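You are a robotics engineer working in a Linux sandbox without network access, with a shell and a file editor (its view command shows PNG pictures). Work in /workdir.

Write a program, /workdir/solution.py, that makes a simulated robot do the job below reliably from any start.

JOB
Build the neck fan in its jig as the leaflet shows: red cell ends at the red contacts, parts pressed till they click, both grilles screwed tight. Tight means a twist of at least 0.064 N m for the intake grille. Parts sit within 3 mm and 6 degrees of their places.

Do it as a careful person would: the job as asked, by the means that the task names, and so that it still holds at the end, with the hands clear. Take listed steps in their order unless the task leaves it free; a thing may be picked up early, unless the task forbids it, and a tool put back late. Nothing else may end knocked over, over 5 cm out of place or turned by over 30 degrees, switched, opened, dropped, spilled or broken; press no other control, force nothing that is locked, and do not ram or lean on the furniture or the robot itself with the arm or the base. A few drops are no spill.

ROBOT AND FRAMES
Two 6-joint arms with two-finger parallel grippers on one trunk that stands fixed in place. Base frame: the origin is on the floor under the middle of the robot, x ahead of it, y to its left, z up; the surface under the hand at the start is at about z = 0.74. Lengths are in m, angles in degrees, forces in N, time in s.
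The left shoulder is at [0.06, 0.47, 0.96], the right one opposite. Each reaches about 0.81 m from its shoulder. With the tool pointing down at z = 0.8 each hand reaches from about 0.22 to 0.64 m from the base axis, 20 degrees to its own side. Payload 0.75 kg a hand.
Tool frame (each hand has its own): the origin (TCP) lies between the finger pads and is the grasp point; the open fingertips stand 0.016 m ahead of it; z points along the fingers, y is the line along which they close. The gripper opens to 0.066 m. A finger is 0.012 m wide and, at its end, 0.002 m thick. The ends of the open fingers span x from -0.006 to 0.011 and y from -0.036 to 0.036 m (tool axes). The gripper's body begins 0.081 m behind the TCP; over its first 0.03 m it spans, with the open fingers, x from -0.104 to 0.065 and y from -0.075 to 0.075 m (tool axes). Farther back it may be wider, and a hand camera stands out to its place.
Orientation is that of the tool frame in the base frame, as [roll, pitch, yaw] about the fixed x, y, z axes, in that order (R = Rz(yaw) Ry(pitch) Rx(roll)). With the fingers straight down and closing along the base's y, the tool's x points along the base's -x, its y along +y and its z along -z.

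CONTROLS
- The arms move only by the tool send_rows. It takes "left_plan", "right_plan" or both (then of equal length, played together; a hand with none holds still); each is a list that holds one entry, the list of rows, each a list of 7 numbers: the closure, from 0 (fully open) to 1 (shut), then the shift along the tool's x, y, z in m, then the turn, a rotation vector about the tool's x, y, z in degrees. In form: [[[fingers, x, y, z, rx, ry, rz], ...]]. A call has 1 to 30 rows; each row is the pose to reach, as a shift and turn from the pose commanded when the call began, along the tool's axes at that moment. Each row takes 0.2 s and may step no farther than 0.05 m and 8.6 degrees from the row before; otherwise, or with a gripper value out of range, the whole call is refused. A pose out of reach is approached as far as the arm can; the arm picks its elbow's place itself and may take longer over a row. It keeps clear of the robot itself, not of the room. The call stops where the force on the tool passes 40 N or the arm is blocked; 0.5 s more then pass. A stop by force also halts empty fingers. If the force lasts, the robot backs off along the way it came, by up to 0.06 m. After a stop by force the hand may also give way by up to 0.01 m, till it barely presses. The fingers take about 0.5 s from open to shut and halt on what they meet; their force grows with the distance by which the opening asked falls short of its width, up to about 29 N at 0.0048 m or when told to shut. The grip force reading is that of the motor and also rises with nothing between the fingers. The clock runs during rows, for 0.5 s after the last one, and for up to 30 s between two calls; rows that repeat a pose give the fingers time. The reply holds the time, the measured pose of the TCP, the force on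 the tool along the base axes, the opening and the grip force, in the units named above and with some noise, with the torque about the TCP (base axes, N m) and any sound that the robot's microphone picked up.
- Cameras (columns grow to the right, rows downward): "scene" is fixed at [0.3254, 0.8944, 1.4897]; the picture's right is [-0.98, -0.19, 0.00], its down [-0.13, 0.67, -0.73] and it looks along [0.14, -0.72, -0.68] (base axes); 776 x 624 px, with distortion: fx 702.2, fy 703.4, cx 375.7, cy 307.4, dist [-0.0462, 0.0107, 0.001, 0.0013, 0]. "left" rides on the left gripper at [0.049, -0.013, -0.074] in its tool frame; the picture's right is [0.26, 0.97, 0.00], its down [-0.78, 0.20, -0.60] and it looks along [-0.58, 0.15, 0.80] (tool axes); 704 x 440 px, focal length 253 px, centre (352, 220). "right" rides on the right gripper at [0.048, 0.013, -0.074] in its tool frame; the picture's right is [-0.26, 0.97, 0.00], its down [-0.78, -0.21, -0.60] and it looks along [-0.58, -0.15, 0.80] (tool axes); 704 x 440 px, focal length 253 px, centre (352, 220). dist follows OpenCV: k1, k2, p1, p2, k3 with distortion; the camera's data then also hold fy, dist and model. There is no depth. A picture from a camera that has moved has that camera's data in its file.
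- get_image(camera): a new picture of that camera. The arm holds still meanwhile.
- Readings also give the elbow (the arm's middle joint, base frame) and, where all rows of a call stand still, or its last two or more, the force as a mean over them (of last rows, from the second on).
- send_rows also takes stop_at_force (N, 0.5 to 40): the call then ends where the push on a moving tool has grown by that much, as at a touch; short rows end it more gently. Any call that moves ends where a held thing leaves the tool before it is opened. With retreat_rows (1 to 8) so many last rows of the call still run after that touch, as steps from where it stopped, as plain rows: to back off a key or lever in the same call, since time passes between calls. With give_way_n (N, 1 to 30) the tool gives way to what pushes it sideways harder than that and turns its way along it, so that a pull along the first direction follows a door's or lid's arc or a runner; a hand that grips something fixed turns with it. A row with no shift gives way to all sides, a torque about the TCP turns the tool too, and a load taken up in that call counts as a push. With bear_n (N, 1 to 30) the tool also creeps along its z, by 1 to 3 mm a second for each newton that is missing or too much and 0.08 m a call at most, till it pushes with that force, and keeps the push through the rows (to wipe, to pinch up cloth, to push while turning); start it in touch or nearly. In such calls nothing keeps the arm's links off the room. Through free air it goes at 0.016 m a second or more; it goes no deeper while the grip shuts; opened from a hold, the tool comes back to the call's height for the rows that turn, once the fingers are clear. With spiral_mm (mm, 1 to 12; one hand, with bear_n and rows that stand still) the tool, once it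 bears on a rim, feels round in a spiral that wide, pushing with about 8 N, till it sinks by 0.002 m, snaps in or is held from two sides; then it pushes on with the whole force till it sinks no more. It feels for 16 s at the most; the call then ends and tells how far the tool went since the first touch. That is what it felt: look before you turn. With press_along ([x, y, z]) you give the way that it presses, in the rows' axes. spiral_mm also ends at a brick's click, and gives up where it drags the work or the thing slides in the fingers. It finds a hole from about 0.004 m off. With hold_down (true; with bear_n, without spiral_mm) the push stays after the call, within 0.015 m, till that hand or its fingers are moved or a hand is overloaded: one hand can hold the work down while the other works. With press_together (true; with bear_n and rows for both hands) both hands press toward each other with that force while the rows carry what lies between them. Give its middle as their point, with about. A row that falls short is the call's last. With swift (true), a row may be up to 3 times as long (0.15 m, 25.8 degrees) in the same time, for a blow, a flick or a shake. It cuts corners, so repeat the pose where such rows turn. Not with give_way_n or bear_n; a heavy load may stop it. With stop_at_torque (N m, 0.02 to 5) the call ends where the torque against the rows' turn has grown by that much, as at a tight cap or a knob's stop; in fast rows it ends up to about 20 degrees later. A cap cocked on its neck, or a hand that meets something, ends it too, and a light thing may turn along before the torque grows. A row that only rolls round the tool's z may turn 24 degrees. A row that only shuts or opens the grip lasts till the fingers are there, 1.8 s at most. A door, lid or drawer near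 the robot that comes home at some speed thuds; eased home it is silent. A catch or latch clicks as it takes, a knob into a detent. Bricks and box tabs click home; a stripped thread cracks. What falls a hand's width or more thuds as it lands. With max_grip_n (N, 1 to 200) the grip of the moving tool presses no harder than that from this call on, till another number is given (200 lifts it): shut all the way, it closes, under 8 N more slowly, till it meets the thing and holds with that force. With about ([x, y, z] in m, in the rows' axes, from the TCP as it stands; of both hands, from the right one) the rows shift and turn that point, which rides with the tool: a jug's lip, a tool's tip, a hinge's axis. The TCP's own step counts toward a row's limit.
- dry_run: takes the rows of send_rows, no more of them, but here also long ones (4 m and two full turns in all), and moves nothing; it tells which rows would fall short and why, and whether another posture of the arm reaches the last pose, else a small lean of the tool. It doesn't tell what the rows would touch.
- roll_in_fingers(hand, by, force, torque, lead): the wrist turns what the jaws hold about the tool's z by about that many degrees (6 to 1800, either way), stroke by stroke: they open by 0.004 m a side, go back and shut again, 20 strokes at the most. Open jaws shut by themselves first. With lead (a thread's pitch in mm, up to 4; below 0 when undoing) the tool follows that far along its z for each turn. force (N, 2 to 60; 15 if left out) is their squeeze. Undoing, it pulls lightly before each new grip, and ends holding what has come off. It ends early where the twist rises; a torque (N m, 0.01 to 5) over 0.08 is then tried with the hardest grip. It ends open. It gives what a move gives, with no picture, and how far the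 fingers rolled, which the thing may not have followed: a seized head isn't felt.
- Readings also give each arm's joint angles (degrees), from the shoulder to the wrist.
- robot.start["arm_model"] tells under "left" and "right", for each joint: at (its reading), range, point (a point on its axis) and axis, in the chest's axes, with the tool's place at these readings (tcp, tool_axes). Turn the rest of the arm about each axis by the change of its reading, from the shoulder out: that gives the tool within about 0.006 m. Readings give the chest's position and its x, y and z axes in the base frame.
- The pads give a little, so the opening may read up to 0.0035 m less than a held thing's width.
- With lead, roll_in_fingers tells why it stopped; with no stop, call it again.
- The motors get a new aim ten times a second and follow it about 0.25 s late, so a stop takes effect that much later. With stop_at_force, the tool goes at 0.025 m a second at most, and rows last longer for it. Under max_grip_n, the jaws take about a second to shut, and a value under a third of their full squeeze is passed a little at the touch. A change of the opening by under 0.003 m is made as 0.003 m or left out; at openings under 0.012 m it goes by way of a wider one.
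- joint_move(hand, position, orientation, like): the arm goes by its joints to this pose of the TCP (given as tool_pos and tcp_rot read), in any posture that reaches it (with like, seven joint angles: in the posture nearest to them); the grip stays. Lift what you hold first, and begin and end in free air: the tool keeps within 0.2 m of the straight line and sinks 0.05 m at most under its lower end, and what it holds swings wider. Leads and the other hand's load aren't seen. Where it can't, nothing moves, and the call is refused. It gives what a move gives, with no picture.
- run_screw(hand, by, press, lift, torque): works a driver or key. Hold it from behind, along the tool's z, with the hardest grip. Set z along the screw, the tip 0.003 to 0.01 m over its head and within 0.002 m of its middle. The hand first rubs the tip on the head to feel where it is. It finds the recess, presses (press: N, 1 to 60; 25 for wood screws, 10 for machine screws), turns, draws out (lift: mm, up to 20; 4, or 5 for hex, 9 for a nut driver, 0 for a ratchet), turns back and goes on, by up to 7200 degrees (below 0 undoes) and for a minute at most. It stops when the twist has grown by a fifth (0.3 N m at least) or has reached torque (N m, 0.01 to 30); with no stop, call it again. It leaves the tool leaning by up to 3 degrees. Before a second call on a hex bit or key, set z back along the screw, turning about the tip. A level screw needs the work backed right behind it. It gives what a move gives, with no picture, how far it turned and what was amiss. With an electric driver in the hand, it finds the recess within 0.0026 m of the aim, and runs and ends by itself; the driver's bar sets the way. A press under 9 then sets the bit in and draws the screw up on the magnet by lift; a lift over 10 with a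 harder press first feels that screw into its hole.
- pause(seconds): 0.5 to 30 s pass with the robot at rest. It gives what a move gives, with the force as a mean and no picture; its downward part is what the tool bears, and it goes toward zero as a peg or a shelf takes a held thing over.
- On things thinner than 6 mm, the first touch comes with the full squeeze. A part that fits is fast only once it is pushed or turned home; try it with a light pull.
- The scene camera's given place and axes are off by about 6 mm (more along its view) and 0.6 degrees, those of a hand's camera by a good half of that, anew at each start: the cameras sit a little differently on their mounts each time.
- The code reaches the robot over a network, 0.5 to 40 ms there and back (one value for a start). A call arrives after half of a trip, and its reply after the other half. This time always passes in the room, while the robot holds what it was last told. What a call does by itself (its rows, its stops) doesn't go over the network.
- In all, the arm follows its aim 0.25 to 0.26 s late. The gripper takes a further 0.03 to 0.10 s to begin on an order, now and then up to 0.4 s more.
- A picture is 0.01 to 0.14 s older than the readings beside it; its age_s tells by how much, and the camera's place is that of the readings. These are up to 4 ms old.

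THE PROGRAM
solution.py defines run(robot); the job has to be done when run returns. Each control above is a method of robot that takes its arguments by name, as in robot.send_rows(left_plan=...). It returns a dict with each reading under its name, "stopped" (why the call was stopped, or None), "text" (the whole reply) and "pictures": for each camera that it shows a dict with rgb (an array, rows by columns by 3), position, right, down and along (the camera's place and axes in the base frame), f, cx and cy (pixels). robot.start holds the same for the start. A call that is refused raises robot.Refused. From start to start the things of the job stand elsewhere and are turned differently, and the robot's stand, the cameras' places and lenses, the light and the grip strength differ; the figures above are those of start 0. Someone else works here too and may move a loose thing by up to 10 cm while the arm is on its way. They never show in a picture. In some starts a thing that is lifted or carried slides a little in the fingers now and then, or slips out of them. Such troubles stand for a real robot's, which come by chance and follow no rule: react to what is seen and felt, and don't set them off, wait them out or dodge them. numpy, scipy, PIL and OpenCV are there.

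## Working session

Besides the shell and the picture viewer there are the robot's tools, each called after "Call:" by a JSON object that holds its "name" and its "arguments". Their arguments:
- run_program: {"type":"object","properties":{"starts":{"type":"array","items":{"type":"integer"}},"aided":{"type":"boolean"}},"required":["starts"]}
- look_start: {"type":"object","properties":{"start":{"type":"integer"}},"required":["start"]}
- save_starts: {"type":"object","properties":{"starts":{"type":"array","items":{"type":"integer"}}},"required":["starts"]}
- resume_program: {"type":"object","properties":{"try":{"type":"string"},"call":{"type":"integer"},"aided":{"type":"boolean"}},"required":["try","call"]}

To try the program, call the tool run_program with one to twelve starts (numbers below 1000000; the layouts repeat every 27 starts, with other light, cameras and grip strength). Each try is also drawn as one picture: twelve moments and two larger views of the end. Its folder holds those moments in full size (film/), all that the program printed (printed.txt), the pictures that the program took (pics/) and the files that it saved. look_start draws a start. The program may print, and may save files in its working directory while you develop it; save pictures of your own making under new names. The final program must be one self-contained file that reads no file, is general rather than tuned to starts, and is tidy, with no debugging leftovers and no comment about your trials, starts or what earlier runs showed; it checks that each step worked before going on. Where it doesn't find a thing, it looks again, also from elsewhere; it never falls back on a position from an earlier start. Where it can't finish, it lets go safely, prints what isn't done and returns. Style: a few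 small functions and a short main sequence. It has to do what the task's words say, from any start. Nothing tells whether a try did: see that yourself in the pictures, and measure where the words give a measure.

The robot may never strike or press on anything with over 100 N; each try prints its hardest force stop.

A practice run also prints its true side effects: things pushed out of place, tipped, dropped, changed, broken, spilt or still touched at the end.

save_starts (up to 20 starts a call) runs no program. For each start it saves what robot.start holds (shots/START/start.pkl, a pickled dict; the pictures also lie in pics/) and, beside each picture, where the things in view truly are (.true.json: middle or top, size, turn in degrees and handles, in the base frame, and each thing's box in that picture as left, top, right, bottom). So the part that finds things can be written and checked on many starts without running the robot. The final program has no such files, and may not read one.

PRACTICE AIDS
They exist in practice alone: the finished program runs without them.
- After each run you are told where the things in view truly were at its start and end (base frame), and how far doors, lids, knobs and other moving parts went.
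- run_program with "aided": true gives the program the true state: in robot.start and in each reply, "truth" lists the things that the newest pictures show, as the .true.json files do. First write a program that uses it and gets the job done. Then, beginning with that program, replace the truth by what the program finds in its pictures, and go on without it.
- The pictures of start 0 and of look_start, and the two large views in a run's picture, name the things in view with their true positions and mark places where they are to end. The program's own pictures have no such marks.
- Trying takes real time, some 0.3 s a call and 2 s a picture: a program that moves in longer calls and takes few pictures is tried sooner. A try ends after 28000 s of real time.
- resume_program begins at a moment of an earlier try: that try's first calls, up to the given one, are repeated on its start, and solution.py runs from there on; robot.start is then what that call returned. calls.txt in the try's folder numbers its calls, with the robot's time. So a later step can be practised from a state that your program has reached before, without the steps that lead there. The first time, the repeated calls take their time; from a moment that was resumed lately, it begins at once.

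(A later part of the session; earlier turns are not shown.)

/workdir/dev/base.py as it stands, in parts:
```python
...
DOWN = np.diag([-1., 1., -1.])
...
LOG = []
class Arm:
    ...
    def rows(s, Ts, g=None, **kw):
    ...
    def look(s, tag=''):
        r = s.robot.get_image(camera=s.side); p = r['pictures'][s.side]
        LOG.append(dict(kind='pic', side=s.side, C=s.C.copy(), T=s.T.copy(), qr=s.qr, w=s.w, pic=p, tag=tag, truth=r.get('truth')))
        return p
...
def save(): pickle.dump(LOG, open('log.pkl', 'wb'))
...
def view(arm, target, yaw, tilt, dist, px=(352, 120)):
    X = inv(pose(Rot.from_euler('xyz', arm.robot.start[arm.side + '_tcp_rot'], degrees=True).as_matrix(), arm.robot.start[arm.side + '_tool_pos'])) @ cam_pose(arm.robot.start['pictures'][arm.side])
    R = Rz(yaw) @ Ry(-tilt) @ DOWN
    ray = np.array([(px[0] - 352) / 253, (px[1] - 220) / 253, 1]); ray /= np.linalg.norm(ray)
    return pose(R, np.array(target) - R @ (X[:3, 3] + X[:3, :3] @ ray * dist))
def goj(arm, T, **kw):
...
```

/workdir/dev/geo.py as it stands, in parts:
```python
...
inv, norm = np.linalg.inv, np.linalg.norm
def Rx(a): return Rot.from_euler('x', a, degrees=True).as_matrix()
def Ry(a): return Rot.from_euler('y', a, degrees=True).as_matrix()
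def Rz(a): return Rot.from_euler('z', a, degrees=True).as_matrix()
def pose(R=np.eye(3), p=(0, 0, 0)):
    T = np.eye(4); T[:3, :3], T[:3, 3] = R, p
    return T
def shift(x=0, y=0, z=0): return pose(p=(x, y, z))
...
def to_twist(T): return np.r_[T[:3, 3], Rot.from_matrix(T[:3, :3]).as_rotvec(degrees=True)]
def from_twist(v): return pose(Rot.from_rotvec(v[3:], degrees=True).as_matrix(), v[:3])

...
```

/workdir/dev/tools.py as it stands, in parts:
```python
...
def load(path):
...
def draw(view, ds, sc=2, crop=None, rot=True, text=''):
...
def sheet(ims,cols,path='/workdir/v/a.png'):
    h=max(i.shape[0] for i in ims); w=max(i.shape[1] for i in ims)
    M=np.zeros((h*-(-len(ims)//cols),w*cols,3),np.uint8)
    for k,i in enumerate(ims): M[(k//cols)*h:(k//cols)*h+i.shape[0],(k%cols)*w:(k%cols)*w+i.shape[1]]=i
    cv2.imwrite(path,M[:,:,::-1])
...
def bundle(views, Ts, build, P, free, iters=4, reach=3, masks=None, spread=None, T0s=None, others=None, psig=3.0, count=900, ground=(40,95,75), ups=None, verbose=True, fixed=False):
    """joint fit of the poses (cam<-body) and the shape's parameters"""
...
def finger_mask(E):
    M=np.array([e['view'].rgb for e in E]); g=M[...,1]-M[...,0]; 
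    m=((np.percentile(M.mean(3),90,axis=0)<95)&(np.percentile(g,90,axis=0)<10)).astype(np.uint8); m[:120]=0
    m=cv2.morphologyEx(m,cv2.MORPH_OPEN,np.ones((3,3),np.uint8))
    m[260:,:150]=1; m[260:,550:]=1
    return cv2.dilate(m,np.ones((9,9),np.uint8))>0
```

View /workdir/v/a.png

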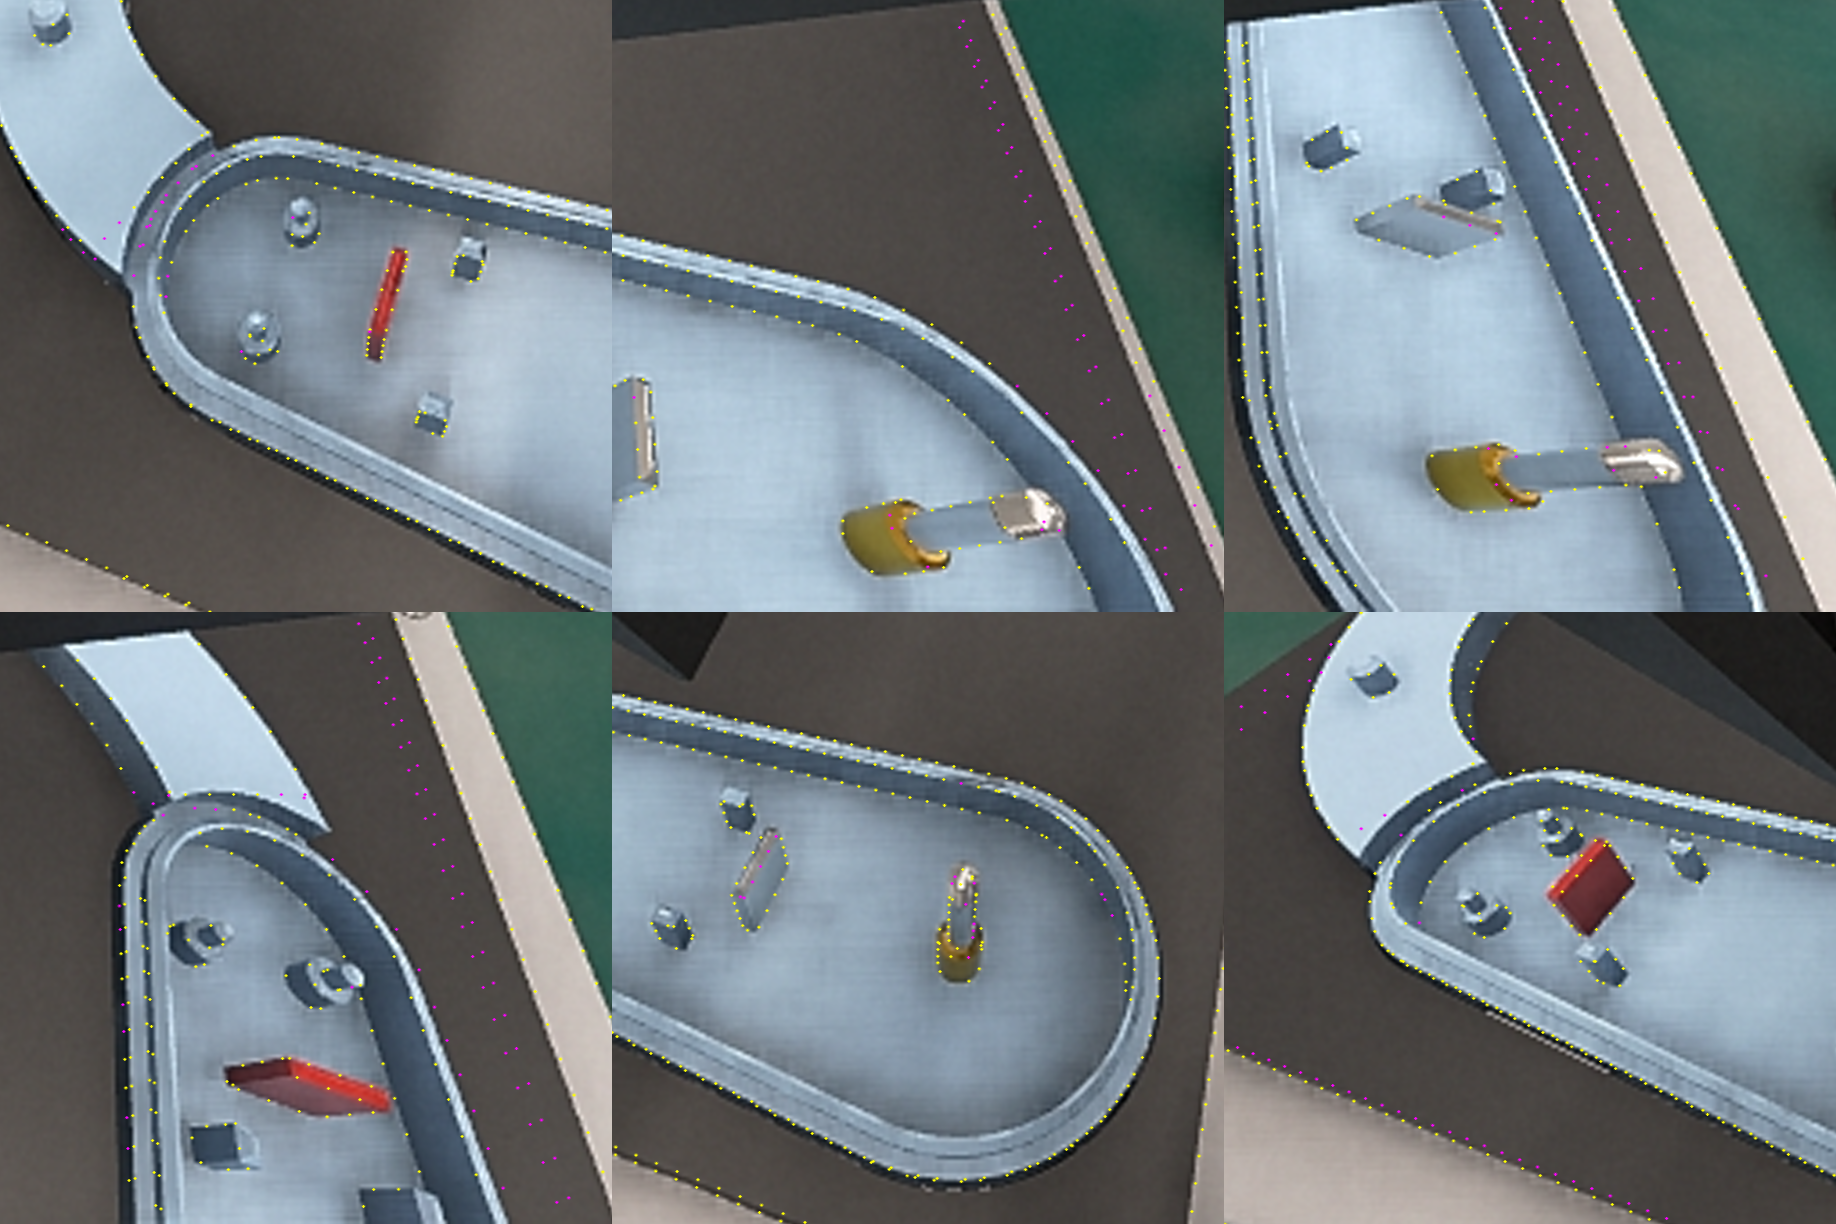

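```bash
cd /workdir/dev; cat > kin.py <<'E'
from geo import *
SIGN = {'left': -1, 'right': 1}
TOOL0 = np.array([[0, 0, 1.], [0, 1, 0], [-1, 0, 0]])
LT = 199.7
def chain(side, q):
    s = SIGN[side]
    F = [shift(60, -470 * s, 960) @ pose(Rz(s * q[0]))]
    F.append(F[-1] @ pose(Ry(q[1])))
    F.append(F[-1] @ pose(Ry(q[2] - 90), (60, 0, 300)))
    F.append(F[-1] @ pose(Rx(s * q[3]), (300, 0, 0)))
    F.append(F[-1] @ pose(Ry(q[4])))
    F.append(F[-1] @ pose(Rx(s * q[5])))
    F.append(F[-1] @ pose(TOOL0, (LT, 0, 0)))
    return F
def fk(side, q): return chain(side, q)[-1]
def ik(side, T):
    s = SIGN[side]
    w = T[:3, 3] - LT * T[:3, 2] - [60, -470 * s, 960]
    az = np.degrees(np.arctan2(w[1], w[0])); d = norm(w); a = np.hypot(60, 300); b = 300
    c = (d * d - a * a - b * b) / (2 * a * b)
    if abs(c) > 1: return None
    e = np.arccos(c); off = np.degrees(np.arctan2(60, 300))
    q2 = np.degrees(np.arctan2(np.hypot(w[0], w[1]), w[2]) - np.arctan2(b * np.sin(e), a + b * np.cos(e))) - off
    q3 = np.degrees(e) + off
    M = (Rz(az) @ Ry(q2 + q3 - 90)).T @ T[:3, :3] @ TOOL0.T
    q4, q5, q6 = Rot.from_matrix(M).as_euler('XYX', degrees=True)
    return np.array([s * az, q2, q3, s * q4, q5, s * q6])
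E
cat > m5.py <<'E'
from m4 import *
from kin import *
from scipy.optimize import least_squares
E=load('/workdir/runs/005_start8/log.pkl')
mask=finger_mask(E[:32]); E=[E[i] for i in range(20) if i!=7]
P,Ts=pickle.load(open('shell3.pkl','rb'))
views=[e['view'] for e in E]
fr=[k for k in P if k not in('Y','d0','z1')]
P,Ts,ds=bundle(views,Ts,build,P,fr,iters=3,reach=3,masks=[mask]*19,count=3000,psig=1,ground=FOAM)
pickle.dump((P,Ts),open('shell4.pkl','wb'))
X0=inv(E[0]['T'])@E[0]['cam']
print(np.array([to_twist(inv(X0)@inv(e['T'])@e['cam']) for e in E]).std(0))
Q=[ik('left',e['T']) for e in E]
for e in E: e['C']=e['C'].copy(); e['C'][:3,3]*=1000
dQ=[ik('left',e['C'])-q for e,q in zip(E,Q)]
def res(x,mode):
    W=shift(319.5+x[0],120+x[1],740-2.8+x[15])@pose(Rz(x[2]))
    X=X0@from_twist(x[9:15])
    r=[]
    for q,dq,T in zip(Q,dQ,Ts):
        qq=q+x[3:9]
        if mode>=1:
            F=chain('left',q); arm=lambda a,b:np.hypot(*(F[b][:2,3]-F[0][:2,3]))-np.hypot(*(F[a][:2,3]-F[0][:2,3]))
            qq=qq+[0,x[16]*arm(1,2)/300+x[17]*arm(2,3)/300,x[18]*arm(2,3)/300,0,0,0]
        if mode>=2: qq=qq+x[19:25]*np.clip(dq-np.mean(dQ,0),-0.5,0.5)
        r.append(to_twist(inv(W)@fk('left',qq)@X@T)*[1,1,1,3,3,3])
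    return np.r_[np.ravel(r),x[:3]*[.3,.3,1],x[3:9]*0.05,x[9:12]*0.05,x[12:15]*0.5,x[15]*0.5,x[16:]*0.1]
for mode in (0,1,2):
    s=least_squares(res,np.zeros(25),args=(mode,))
    r=s.fun[:19*6].reshape(-1,6)/[1,1,1,3,3,3]
    print(mode,'W',s.x[:3],s.x[15],'off',s.x[3:9],'X',s.x[9:15],'sag',s.x[16:19],'bl',s.x[19:]); print(' rms',np.sqrt((r**2).mean(0)))
    if mode==1: print(np.c_[r,np.array(dQ)])
E
time python3 m5.py
```

```text
0 inl 0.80 rms 0.397
1 inl 0.80 rms 0.399
2 inl 0.81 rms 0.397
R=30.92(0.01) r=20.92(0.01) L=120.02(0.04) d1=2.43(0.04) d2=4.23(0.02) zf=14.11(0.04) z2=22.74(0.04) foam=18.79(0.04) rx=102.01(0.04) rt=2.18(0.04) rw=11.93(0.04) rz=26.89(0.07) br=3.43(0.02) bz=23.89(0.10) ro=78.16(0.03) ri=53.93(0.03) zb=25.33(0.05) bx=119.59(0.05) px=83.04(0.03) py=0.01(1.00) pdx=263.78(0.06) pdy=249.14(0.05) pz=10.85(0.05) fdx=245.78(0.05) fdy=211.39(0.03) d1b=1.22(0.02) sx=33.75(0.03) st=2.23(0.05) shr=1.91(0.02) shz=38.88(0.18) shr2=1.25(0.05) shz2=44.16(0.11) c1=43.94(0.03) c2=91.87(0.04) cy=10.88(0.02) cdx=4.02(0.04) cdy=2.57(0.04) cz=23.19(0.07) qr=2.96(0.03) qz=19.00(0.09) qr2=1.31(0.03) qz2=23.39(0.14) qx=118.80(0.04) qy=8.80(0.03) gr=3.03(0.04) gz=30.97(0.14) gx=170.23(0.07) gy=42.50(0.05) z0=-0.00(1.00)
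[0.98 0.6  0.5  0.12 0.06 0.05]
0 W [ 3.79 -3.59 -0.62] 0.2117919913819304 off [-0.03 -0.29 -0.22  2.12 -1.29  0.9 ] X [ 0.63 -4.39 -0.48  0.28  0.   -0.02] sag [0. 0. 0.] bl [0. 0. 0. 0. 0. 0.]
 rms [0.37 0.31 0.48 0.15 0.1  0.09]
1 W [ 3.36 -3.02 -0.62] 0.192156722136978 off [-0.04 -0.11 -0.55  2.12 -1.52  0.89] X [ 0.61 -3.97 -1.    0.28  0.   -0.02] sag [ 0.02 -0.31  0.7 ] bl [0. 0. 0. 0. 0. 0.]
 rms [0.4  0.29 0.47 0.14 0.1  0.09]
[[-0.57 -0.54 -0.24  0.02 -0.16 -0.01 -0.21  0.65 -0.83 -0.15  0.04  0.03]
 [-0.72 -0.19  0.16  0.16  0.02 -0.11 -0.28 -0.75  0.52 -0.12 -0.11 -0.04]
 [-0.48 -0.57  0.17  0.18  0.02 -0.07 -0.38  0.45 -0.54 -0.03 -0.01 -0.77]
 [-0.3  -0.14  0.01 -0.01  0.   -0.07  0.24  0.21 -0.2   0.07 -0.13  0.23]
 [-0.56  0.02  0.31  0.05  0.05 -0.05 -0.39  0.16  0.05  0.04 -0.3   0.2 ]
 [ 0.08  0.11 -0.12  0.29 -0.18  0.22  0.3  -0.59  0.46 -0.24 -0.28 -0.04]
 [ 0.09 -0.01  0.37  0.13 -0.08  0.14 -0.38 -0.11 -0.22 -0.07 -0.16 -0.11]
 [ 0.05 -0.27  0.52  0.1  -0.06  0.07 -0.31  0.44 -0.49 -0.38  0.05 -0.49]
 [ 0.28 -0.17  0.55 -0.05 -0.15  0.14 -0.21  0.32 -0.34 -0.31 -0.   -0.23]
 [-0.21 -0.15  0.42 -0.08 -0.1   0.03  0.33  0.27 -0.1  -0.42 -0.3   0.82]
 [ 0.64  0.2   0.46 -0.08  0.   -0.09  0.29  0.19 -0.14 -0.21 -0.13  0.13]
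 [ 0.11 -0.09 -0.42 -0.06 -0.2  -0.04 -0.3  -1.57  0.84 -0.18 -0.32 -0.56]
 [ 0.28 -0.08  0.83  0.19 -0.06 -0.04 -0.21 -0.23  0.13 -0.43 -0.45 -0.16]
 [ 0.69 -0.01 -0.28  0.06 -0.12 -0.06  0.3   0.13 -0.03 -0.26  0.08  0.35]
 [ 0.22  0.03 -0.14 -0.11 -0.08 -0.05  0.05 -1.68  1.22 -0.16 -0.75 -0.32]
 [ 0.62  0.27 -0.47  0.19 -0.06 -0.1  -0.29 -0.99  0.28  0.22 -0.48 -0.33]
 [-0.03  0.19 -0.73  0.09  0.03  0.01  0.37 -1.22  0.73  0.19 -0.34  0.28]
 [-0.05  0.51 -1.    0.01 -0.17  0.02  0.31 -1.28  0.86  0.21 -0.52 -0.22]
 [ 0.17  0.6  -0.35  0.28 -0.02 -0.01 -0.16 -1.16  0.76  0.04 -0.54 -0.07]]
2 W [ 3.07 -2.79 -0.55] 0.14257121451143837 off [-0.07 -0.19 -0.43  2.15 -1.5   0.92] X [ 0.45 -4.4  -0.5   0.27  0.01 -0.01] sag [ 0.3  -0.61  0.71] bl [ 0.1   0.1   0.    0.07 -0.    0.09]
 rms [0.39 0.25 0.36 0.12 0.1  0.09]
real	0m6.690s
user	0m9.160s
sys	0m1.244s
```

```bash
cd /workdir/dev; cat > m6.py <<'E'
from tools import *
from kin import *
E=load('/workdir/runs/005_start8/log.pkl')
for e in E[::2]:
    X=inv(e['T'])@e['cam']
    print(e['side'],X[:3,3],Rot.from_matrix(X[:3,:3]).as_euler('xyz',degrees=True),e['qr'],e['qr']-ik(e['side'],e['T']),e['pic']['age_s'])
E
python3 m6.py
```

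```text
left [ 47.32 -12.06 -74.44] [-36.6   -0.13  75.18] [47.1 27.6 77.9  0.2 74.7 46.9] [-0.05  0.16 -0.19  0.05  0.09 -0.01] 0.027
left [ 49.6  -12.43 -74.58] [-36.75   0.01  75.21] [ 44.6  27.8  77.6   0.   74.8 -75. ] [ 0.01  0.14 -0.16 -0.03  0.12  0.02] 0.051
left [ 48.37 -13.98 -74.18] [-36.47   0.09  75.23] [ 46.2  32.   70.3   0.   77.6 155.6] [-0.04  0.04 -0.08  0.04 -0.16 -0.05] 0.04
left [ 49.4  -11.82 -74.72] [-36.74   0.    75.19] [ 45.5  18.2 113.2   4.9  45.8 -48.1] [ 0.06  0.12 -0.07 -0.12  0.11  0.09] 0.046
left [ 47.44 -12.22 -74.17] [-36.63  -0.13  75.18] [39.  30.3 91.4 -3.5 54.5 41.3] [ 0.02  0.07 -0.09 -0.04  0.07  0.01] 0.034
left [ 47.78 -14.06 -74.36] [-36.46   0.03  75.21] [ 39.   33.7  85.2  -3.8  64.4 130.4] [-0.04  0.11 -0.12  0.07 -0.06 -0.13] 0.032
left [ 47.27 -12.18 -74.48] [-36.59  -0.11  75.18] [39.9 48.3 60.4 -3.2 68.6 41.3] [-0.05  0.17 -0.21  0.06  0.11 -0.09] 0.045
left [ 47.96 -13.87 -74.5 ] [-36.52   0.04  75.22] [ 48.5  51.2  52.4  -3.   80.  139.1] [-0.05  0.09 -0.11  0.08  0.01 -0.08] 0.033
left [ 48.99 -11.91 -74.76] [-36.79  -0.08  75.18] [ 46.8  48.   60.4   3.5  69.3 -44.4] [-0.02  0.11 -0.12  0.03  0.12 -0.02] 0.04
left [ 47.15 -12.26 -74.72] [-36.56  -0.16  75.17] [58.8 36.4 82.  -5.1 60.1 61.7] [-0.06  0.07 -0.17  0.1   0.13 -0.14] 0.028
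left [ 47.39 -12.16 -74.41] [-36.6   -0.16  75.2 ] [21.9 30.2 91.8  0.7 58.4 21.7] [-0.06  0.16 -0.16  0.04  0.08 -0.11] 0.027
left [ 48.02 -13.94 -74.5 ] [-36.5   -0.    75.17] [ 22.   29.9  93.9   0.6  57.2 110.9] [-0.04  0.06 -0.04  0.02 -0.01 -0.02] 0.048
left [ 49.41 -11.85 -74.27] [-36.76  -0.02  75.24] [ 11.2  29.7  94.5   0.9  56.9 -78.9] [ 0.04  0.1  -0.13 -0.11 -0.02  0.01] 0.045
left [ 47.76 -12.21 -74.55] [-36.63  -0.15  75.2 ] [ 36.9   3.3 146.6   0.9  30.   36.6] [ 0.05 -0.02 -0.05  0.02  0.05  0.01] 0.033
left [ 47.61 -12.66 -74.72] [-36.53  -0.14  75.24] [ 40.7   1.2 149.4   0.2  28.7  71.2] [ 0.01  0.05 -0.04  0.13  0.02 -0.23] 0.027
left [ 49.75 -12.49 -74.48] [-36.74   0.07  75.23] [  28.7   11.   134.5    0.5   34.6 -119.5] [-0.01  0.12 -0.17 -0.05  0.09  0.04] 0.024
right [ 48.56  12.37 -73.1 ] [-36.65  -0.13 104.87] [ 60.4  21.9 113.6  -0.1  43.7  60.4] [ 0.02  0.08 -0.13  0.1   0.01 -0.12] 0.037
right [ 48.8   12.17 -73.29] [-36.63  -0.1  104.9 ] [ 55.   15.5 126.5  -0.2  38.   54.5] [-0.09  0.01 -0.03  0.16  0.05 -0.18] 0.033
right [ 48.7   12.46 -73.33] [-36.69  -0.18 104.89] [49.5 30.9 97.7  0.  51.2 48.8] [-0.    0.03 -0.11  0.02  0.17 -0.02] 0.03
right [ 48.56  12.26 -73.1 ] [-36.7   -0.13 104.87] [29.6 34.1 92.   0.4 54.1 28.7] [-0.    0.09 -0.07  0.    0.02 -0.07] 0.027
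right [ 48.66  12.64 -73.  ] [-36.69  -0.13 104.84] [39.1 49.6 55.4  0.4 75.1 38.9] [-0.01  0.14 -0.18  0.04  0.03 -0.02] 0.023
```

```bash
cd /workdir/dev; cat > m7.py <<'E'
from tools import *
from kin import *
from scipy.optimize import least_squares
E=load('/workdir/runs/005_start8/log.pkl')
E=[E[i] for i in range(20) if i!=7]
P,Ts=pickle.load(open('shell4.pkl','rb'))
X0=pose(Rot.from_euler('xyz',[-36.63,-0.03,75.2],degrees=True).as_matrix(),(48.5,-13,-74.5))
for name,Q in (('tcp',[ik('left',e['T']) for e in E]),('cam',[ik('left',e['cam']@inv(X0)) for e in E]),('joints',[e['qr'] for e in E])):
  def res(x,mode):
    W=shift(319.5+x[0],120+x[1],740-2.8+x[15])@pose(Rz(x[2]))
    X=X0@from_twist(x[9:15])
    r=[]
    for q,T in zip(Q,Ts):
        qq=q+x[3:9]
        F=chain('left',qq); Tt=F[-1]
        if mode>=1: Tt=F[4]@shift(*x[16:19])@inv(F[4])@Tt
        if mode>=2: Tt=shift(*x[19:22])@pose(Rx(x[22])@Ry(x[23]))@Tt if 0 else F[0]@pose(Rx(x[22]))@inv(F[0])@Tt
        r.append(to_twist(inv(W)@Tt@X@T)*[1,1,1,3,3,3])
    return np.r_[np.ravel(r),x[:3]*[.3,.3,1],x[3:9]*0.05,x[9:12]*0.05,x[12:15]*0.5,x[15]*0.5,x[16:]*0.1]
  for mode in (0,1,2):
    s=least_squares(res,np.zeros(25),args=(mode,))
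    r=s.fun[:19*6].reshape(-1,6)/[1,1,1,3,3,3]
    print(name,mode,'W',s.x[:3],'%.2f'%s.x[15],'off',s.x[3:9],'X',s.x[9:15],'ex',s.x[16:19],s.x[22:23],' rms',np.sqrt((r**2).mean(0)))
E
python3 m7.py
```

```text
tcp 0 W [ 3.79 -3.59 -0.62] 0.21 off [-0.03 -0.29 -0.22  2.12 -1.29  0.91] X [ 1.24 -3.32  0.4   0.31 -0.08 -0.08] ex [0. 0. 0.] [0.]  rms [0.37 0.31 0.48 0.15 0.1  0.09]
tcp 1 W [ 3.28 -2.64 -0.73] 0.14 off [ 0.24 -0.21 -0.34  2.12 -1.27  1.08] X [ 1.32 -2.92 -0.09  0.31 -0.08 -0.09] ex [ 0.42  2.59 -1.33] [0.]  rms [0.31 0.3  0.47 0.14 0.1  0.09]
tcp 2 W [ 3.3  -2.68 -0.72] -0.01 off [ 0.28 -0.21 -0.39  1.71 -1.22  1.28] X [ 1.37 -3.19  0.22  0.3  -0.06 -0.08] ex [ 0.52  2.59 -1.4 ] [-0.42]  rms [0.21 0.19 0.51 0.12 0.08 0.05]
cam 0 W [ 4.   -3.55 -0.75] 0.36 off [ 0.13 -0.26 -0.29  2.02 -1.15  0.98] X [ 1.05 -3.3   0.32  0.32 -0.08 -0.09] ex [0. 0. 0.] [0.]  rms [0.35 0.35 0.48 0.15 0.1  0.08]
cam 1 W [ 3.71 -2.88 -0.86] 0.28 off [ 0.41 -0.21 -0.37  2.02 -1.14  1.14] X [ 1.14 -2.95 -0.1   0.32 -0.08 -0.09] ex [ 0.42  2.6  -0.82] [0.]  rms [0.33 0.34 0.44 0.14 0.1  0.08]
cam 2 W [ 3.73 -2.93 -0.86] 0.11 off [ 0.46 -0.21 -0.42  1.58 -1.08  1.35] X [ 1.18 -3.23  0.24  0.31 -0.07 -0.08] ex [ 0.53  2.6  -0.9 ] [-0.45]  rms [0.19 0.22 0.49 0.12 0.08 0.04]
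joints 0 W [ 3.92 -3.68 -0.65] 0.56 off [-0.03 -0.35 -0.19  2.13 -1.29  0.91] X [ 1.29 -3.14  0.2   0.26 -0.09 -0.09] ex [0. 0. 0.] [0.]  rms [0.4  0.41 0.48 0.16 0.12 0.08]
joints 1 W [ 3.65 -3.02 -0.77] 0.47 off [ 0.26 -0.3  -0.26  2.13 -1.27  1.08] X [ 1.37 -2.82 -0.17  0.26 -0.09 -0.1 ] ex [ 0.39  2.73 -0.78] [0.]  rms [0.38 0.4  0.46 0.15 0.11 0.09]
joints 2 W [ 3.67 -3.06 -0.77] 0.32 off [ 0.31 -0.3  -0.31  1.74 -1.23  1.27] X [ 1.41 -3.07  0.12  0.25 -0.08 -0.09] ex [ 0.48  2.74 -0.85] [-0.4]  rms [0.34 0.3  0.49 0.14 0.1  0.06]
```

```bash
cd /workdir; cat dev/base.py > solution.py; cat >> solution.py <<'E'
def run(robot):
    L = Arm(robot, 'left'); R = Arm(robot, 'right')
    def shot(A, tgt, yaw, tilt, dist, tag, zmin, px=(352, 120)):
        T = view(A, tgt, yaw, tilt, dist, px)
        if T[2, 3] < zmin: T[2, 3] = zmin
        if goj(A, T):
            A.look(tag)
            if 'out of reach' in A.r['text']: print('OOR', tag); raise SystemExit
    cx, cy = 0.453, 0.07
    goj(R, pose(DOWN, [0.3, -0.35, 1.0]))
    for yaw, tilt in ((0, 0), (-70, 10), (60, 10), (-30, 30)):
        shot(L, [cx, cy, 0.76], yaw, tilt, 0.22, 'shell', 0.83)
    goj(L, pose(Ry(-50) @ DOWN, [0.56, 0.12, 0.88]))
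    for g in (0, 0.25, 0.5, 0.75, 0.9, 1, 0):
        L.rows([L.C] * 3, g); L.look('finger'); print(g, L.w, L.r['left_finger_force'])
    goj(L, pose(DOWN, [0.3, 0.35, 1.0]))
    for yaw, tilt in ((0, 0), (70, 10), (-60, 10), (30, 30)):
        shot(R, [cx, cy - 0.03, 0.76], yaw, tilt, 0.22, 'shell', 0.83)
    goj(R, pose(Ry(-50) @ DOWN, [0.56, -0.02, 0.88]))
    for g in (0, 0.25, 0.5, 0.75, 0.9, 1, 0):
        R.rows([R.C] * 3, g); R.look('finger'); print(g, R.w, R.r['right_finger_force'])
    goj(R, pose(DOWN, [0.38, -0.14, 0.9]))
    for yaw in (-90, -30, 30, 90, 150, 200):
        shot(R, [0.38, -0.14, 0.75], yaw, 10, 0.115, 'switch', 0.795, (352, 140))
        shot(R, [0.43, -0.16, 0.75], yaw, 10, 0.115, 'charge', 0.795, (352, 140))
    for yaw in (0, 90):
        for name, p in (('motor', [0.36, -0.20]), ('grille', [0.45, -0.26]), ('impeller', [0.28, -0.18])):
            shot(R, [*p, 0.75], yaw, 30, 0.125, name, 0.79, (352, 170))
    goj(R, pose(DOWN, [0.38, -0.2, 0.95]))
    goj(L, pose(DOWN, [0.38, 0.08, 0.93]))
    shot(R, [0.38, 0.08, 0.96], 90, 45, 0.20, 'other', 0.8, (352, 170))
    for yaw in (45, 90, -45, -90):
        goj(L, pose(Rz(yaw) @ DOWN, [0.38, 0.08, 0.93])); R.look('other'); LOG[-1]['other'] = L.T.copy()
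    save()
E
```

```text
(no output)
```

Call:
{"name": "run_program", "arguments": {"starts": [17], "aided": true}}

```text
start 17: the program ran to its end; ended at 85 s after 76 calls; force stops 0; side effects: none; picture: runs/006_start17/film.png
truly, at the start (base frame, m): blower motor middle [0.286, 0.008, 0.745], turned -166.0 degrees; white impeller middle [0.245, -0.309, 0.749], turned 83.0 degrees; purple cell middle [0.261, 0.287, 0.754], turned -76.0 degrees; charge board middle [0.43, -0.161, 0.748], turned 7.0 degrees; socket cover middle [0.529, 0.257, 0.749], turned -98.0 degrees; intake grille middle [0.527, -0.128, 0.745], turned -44.0 degrees; blower motor middle [0.356, -0.204, 0.745], turned 118.0 degrees; white impeller middle [0.277, -0.185, 0.749], turned 121.0 degrees; purple cell middle [0.272, 0.244, 0.754], turned -76.0 degrees; switch board middle [0.38, -0.141, 0.746], turned 106.0 degrees; button cover middle [0.475, 0.413, 0.749], turned 144.0 degrees; intake grille middle [0.453, -0.259, 0.745], turned 82.0 degrees; orange button middle [0.637, -0.117, 0.745], turned -14.0 degrees; neck pad middle [0.675, -0.189, 0.747], turned 170.0 degrees; neck fan shell middle [0.454, 0.07, 0.765], turned -90.0 degrees; cell cradle middle [0.266, 0.267, 0.744], turned -76.0 degrees
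truly, at the end (base frame, m): white impeller middle [0.245, -0.309, 0.749], turned 83.0 degrees; purple cell middle [0.261, 0.287, 0.754], turned -76.0 degrees; charge board middle [0.43, -0.161, 0.748], turned 7.0 degrees; socket cover middle [0.529, 0.257, 0.749], turned -98.0 degrees; intake grille middle [0.527, -0.128, 0.745], turned -44.0 degrees; blower motor middle [0.356, -0.204, 0.745], turned 118.0 degrees; white impeller middle [0.277, -0.185, 0.749], turned 121.0 degrees; purple cell middle [0.272, 0.244, 0.754], turned -76.0 degrees; switch board middle [0.38, -0.141, 0.746], turned 106.0 degrees; button cover middle [0.475, 0.413, 0.749], turned 144.0 degrees; intake grille middle [0.453, -0.259, 0.745], turned 82.0 degrees; orange button middle [0.637, -0.117, 0.745], turned -14.0 degrees; neck pad middle [0.675, -0.189, 0.747], turned 170.0 degrees; cell cradle middle [0.266, 0.267, 0.744], turned -76.0 degrees; neck fan shell middle [0.454, 0.07, 0.765], turned -90.0 degrees
0 0.066 0.1
0.25 0.05 0.0
0.5 0.033 0.1
0.75 0.017 0.1
0.9 0.006 0.0
1 0.0 23.3
0 0.0658 0.0
unreachable [0.4461 0.0419 0.8997]
unreachable [0.4391 0.0679 0.8964]
0 0.066 0.1
0.25 0.05 0.0
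0.5 0.033 0.0
0.75 0.017 0.1
0.9 0.006 0.0
1 0.0 23.9
0 0.066 0.1
OOR impeller
```

```bash
cd /workdir; python3 - <<'E'
s=open('solution.py').read()
s=s.replace("('impeller', [0.28, -0.18])","").replace("raise SystemExit","save(); raise SystemExit").replace("((0, 0), (70, 10), (-60, 10), (30, 30))","((20, 10), (70, 15), (-30, 25), (30, 35))").replace("[cx, cy - 0.03, 0.76], yaw, tilt, 0.22","[cx-0.02, cy - 0.05, 0.76], yaw, tilt, 0.2")
s=s.replace("    goj(R, pose(DOWN, [0.38, -0.2, 0.95]))","    goj(R, pose(DOWN, [0.38, -0.2, 0.87]))\n    shot(R, [0.277,-0.185, 0.75], 100, 30, 0.125, 'impeller', 0.79, (352, 170))\n    shot(R, [0.277,-0.185, 0.75], 170, 30, 0.125, 'impeller', 0.79, (352, 170))\n    goj(R, pose(DOWN, [0.38, -0.2, 0.95]))")
open('solution.py','w').write(s)
E
```

```text
(no output)
```

Call:
{"name": "run_program", "arguments": {"starts": [17], "aided": true}}

```text
start 17: the program ran to its end; ended at 126 s after 98 calls; force stops 0; side effects: none; picture: runs/007_start17/film.png
truly, at the start (base frame, m): blower motor middle [0.286, 0.008, 0.745], turned -166.0 degrees; white impeller middle [0.245, -0.309, 0.749], turned 83.0 degrees; purple cell middle [0.261, 0.287, 0.754], turned -76.0 degrees; charge board middle [0.43, -0.161, 0.748], turned 7.0 degrees; socket cover middle [0.529, 0.257, 0.749], turned -98.0 degrees; intake grille middle [0.527, -0.128, 0.745], turned -44.0 degrees; blower motor middle [0.356, -0.204, 0.745], turned 118.0 degrees; white impeller middle [0.277, -0.185, 0.749], turned 121.0 degrees; purple cell middle [0.272, 0.244, 0.754], turned -76.0 degrees; switch board middle [0.38, -0.141, 0.746], turned 106.0 degrees; button cover middle [0.475, 0.413, 0.749], turned 144.0 degrees; intake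 grille middle [0.453, -0.259, 0.745], turned 82.0 degrees; orange button middle [0.637, -0.117, 0.745], turned -14.0 degrees; neck pad middle [0.675, -0.189, 0.747], turned 170.0 degrees; neck fan shell middle [0.454, 0.07, 0.765], turned -90.0 degrees; cell cradle middle [0.266, 0.267, 0.744], turned -76.0 degrees
truly, at the end (base frame, m): blower motor middle [0.286, 0.008, 0.745], turned -166.0 degrees; white impeller middle [0.245, -0.309, 0.749], turned 83.0 degrees; purple cell middle [0.261, 0.287, 0.754], turned -76.0 degrees; charge board middle [0.43, -0.161, 0.748], turned 7.0 degrees; socket cover middle [0.529, 0.257, 0.749], turned -98.0 degrees; intake grille middle [0.527, -0.128, 0.745], turned -44.0 degrees; blower motor middle [0.356, -0.204, 0.745], turned 118.0 degrees; white impeller middle [0.323, -0.107, 0.749], turned 114.0 degrees; purple cell middle [0.272, 0.244, 0.754], turned -76.0 degrees; switch board middle [0.38, -0.141, 0.746], turned 106.0 degrees; button cover middle [0.475, 0.413, 0.749], turned 144.0 degrees; intake grille middle [0.453, -0.259, 0.745], turned 82.0 degrees; orange button middle [0.637, -0.117, 0.745], turned -14.0 degrees; neck pad middle [0.675, -0.189, 0.747], turned 170.0 degrees; neck fan shell middle [0.454, 0.07, 0.765], turned -90.0 degrees; cell cradle middle [0.266, 0.267, 0.744], turned -76.0 degrees
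0 0.066 0.1
0.25 0.05 0.0
0.5 0.033 0.0
0.75 0.016 0.0
0.9 0.006 0.1
1 0.0 23.3
0 0.0658 0.0
unreachable [0.3877 0.0468 0.8683]
0 0.066 0.0
0.25 0.05 0.0
0.5 0.033 0.0
0.75 0.017 0.1
0.9 0.006 0.1
1 0.0 23.9
0 0.066 0.1
```

```bash
cd /workdir/dev; python3 - <<'E'
from tools import *
E=load('/workdir/runs/007_start17/log.pkl')
print([(i,e['tag']) for i,e in enumerate(E)])
ims=[draw(e['view'],[],3.3,(352,140,110,110),text=str(i)) for i,e in enumerate(E) if e['tag']=='switch']+[draw(e['view'],[],3.3,(352,140,110,110),text=str(i)) for i,e in enumerate(E) if e['tag']=='charge']+[draw(e['view'],[],2.4,(352,160,150,150),text=str(i)) for i,e in enumerate(E) if e['tag'] in('motor','grille')][:3]
sheet(ims,5)
sheet([draw(e['view'],[],1.6,(352,220,360,300),text=str(i)) for i,e in enumerate(E) if e['tag']=='other']+[draw(E[i]['view'],[],1.6,(352,220,360,300),text=str(i)) for i in (6,)],3,'/workdir/v/b.png')
E
```

```text
[(0, 'shell'), (1, 'shell'), (2, 'shell'), (3, 'shell'), (4, 'finger'), (5, 'finger'), (6, 'finger'), (7, 'finger'), (8, 'finger'), (9, 'finger'), (10, 'finger'), (11, 'shell'), (12, 'shell'), (13, 'shell'), (14, 'finger'), (15, 'finger'), (16, 'finger'), (17, 'finger'), (18, 'finger'), (19, 'finger'), (20, 'finger'), (21, 'switch'), (22, 'charge'), (23, 'switch'), (24, 'charge'), (25, 'switch'), (26, 'charge'), (27, 'switch'), (28, 'charge'), (29, 'switch'), (30, 'charge'), (31, 'switch'), (32, 'charge'), (33, 'motor'), (34, 'grille'), (35, 'motor'), (36, 'grille'), (37, 'impeller'), (38, 'impeller'), (39, 'other'), (40, 'other'), (41, 'other'), (42, 'other'), (43, 'other')]
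```

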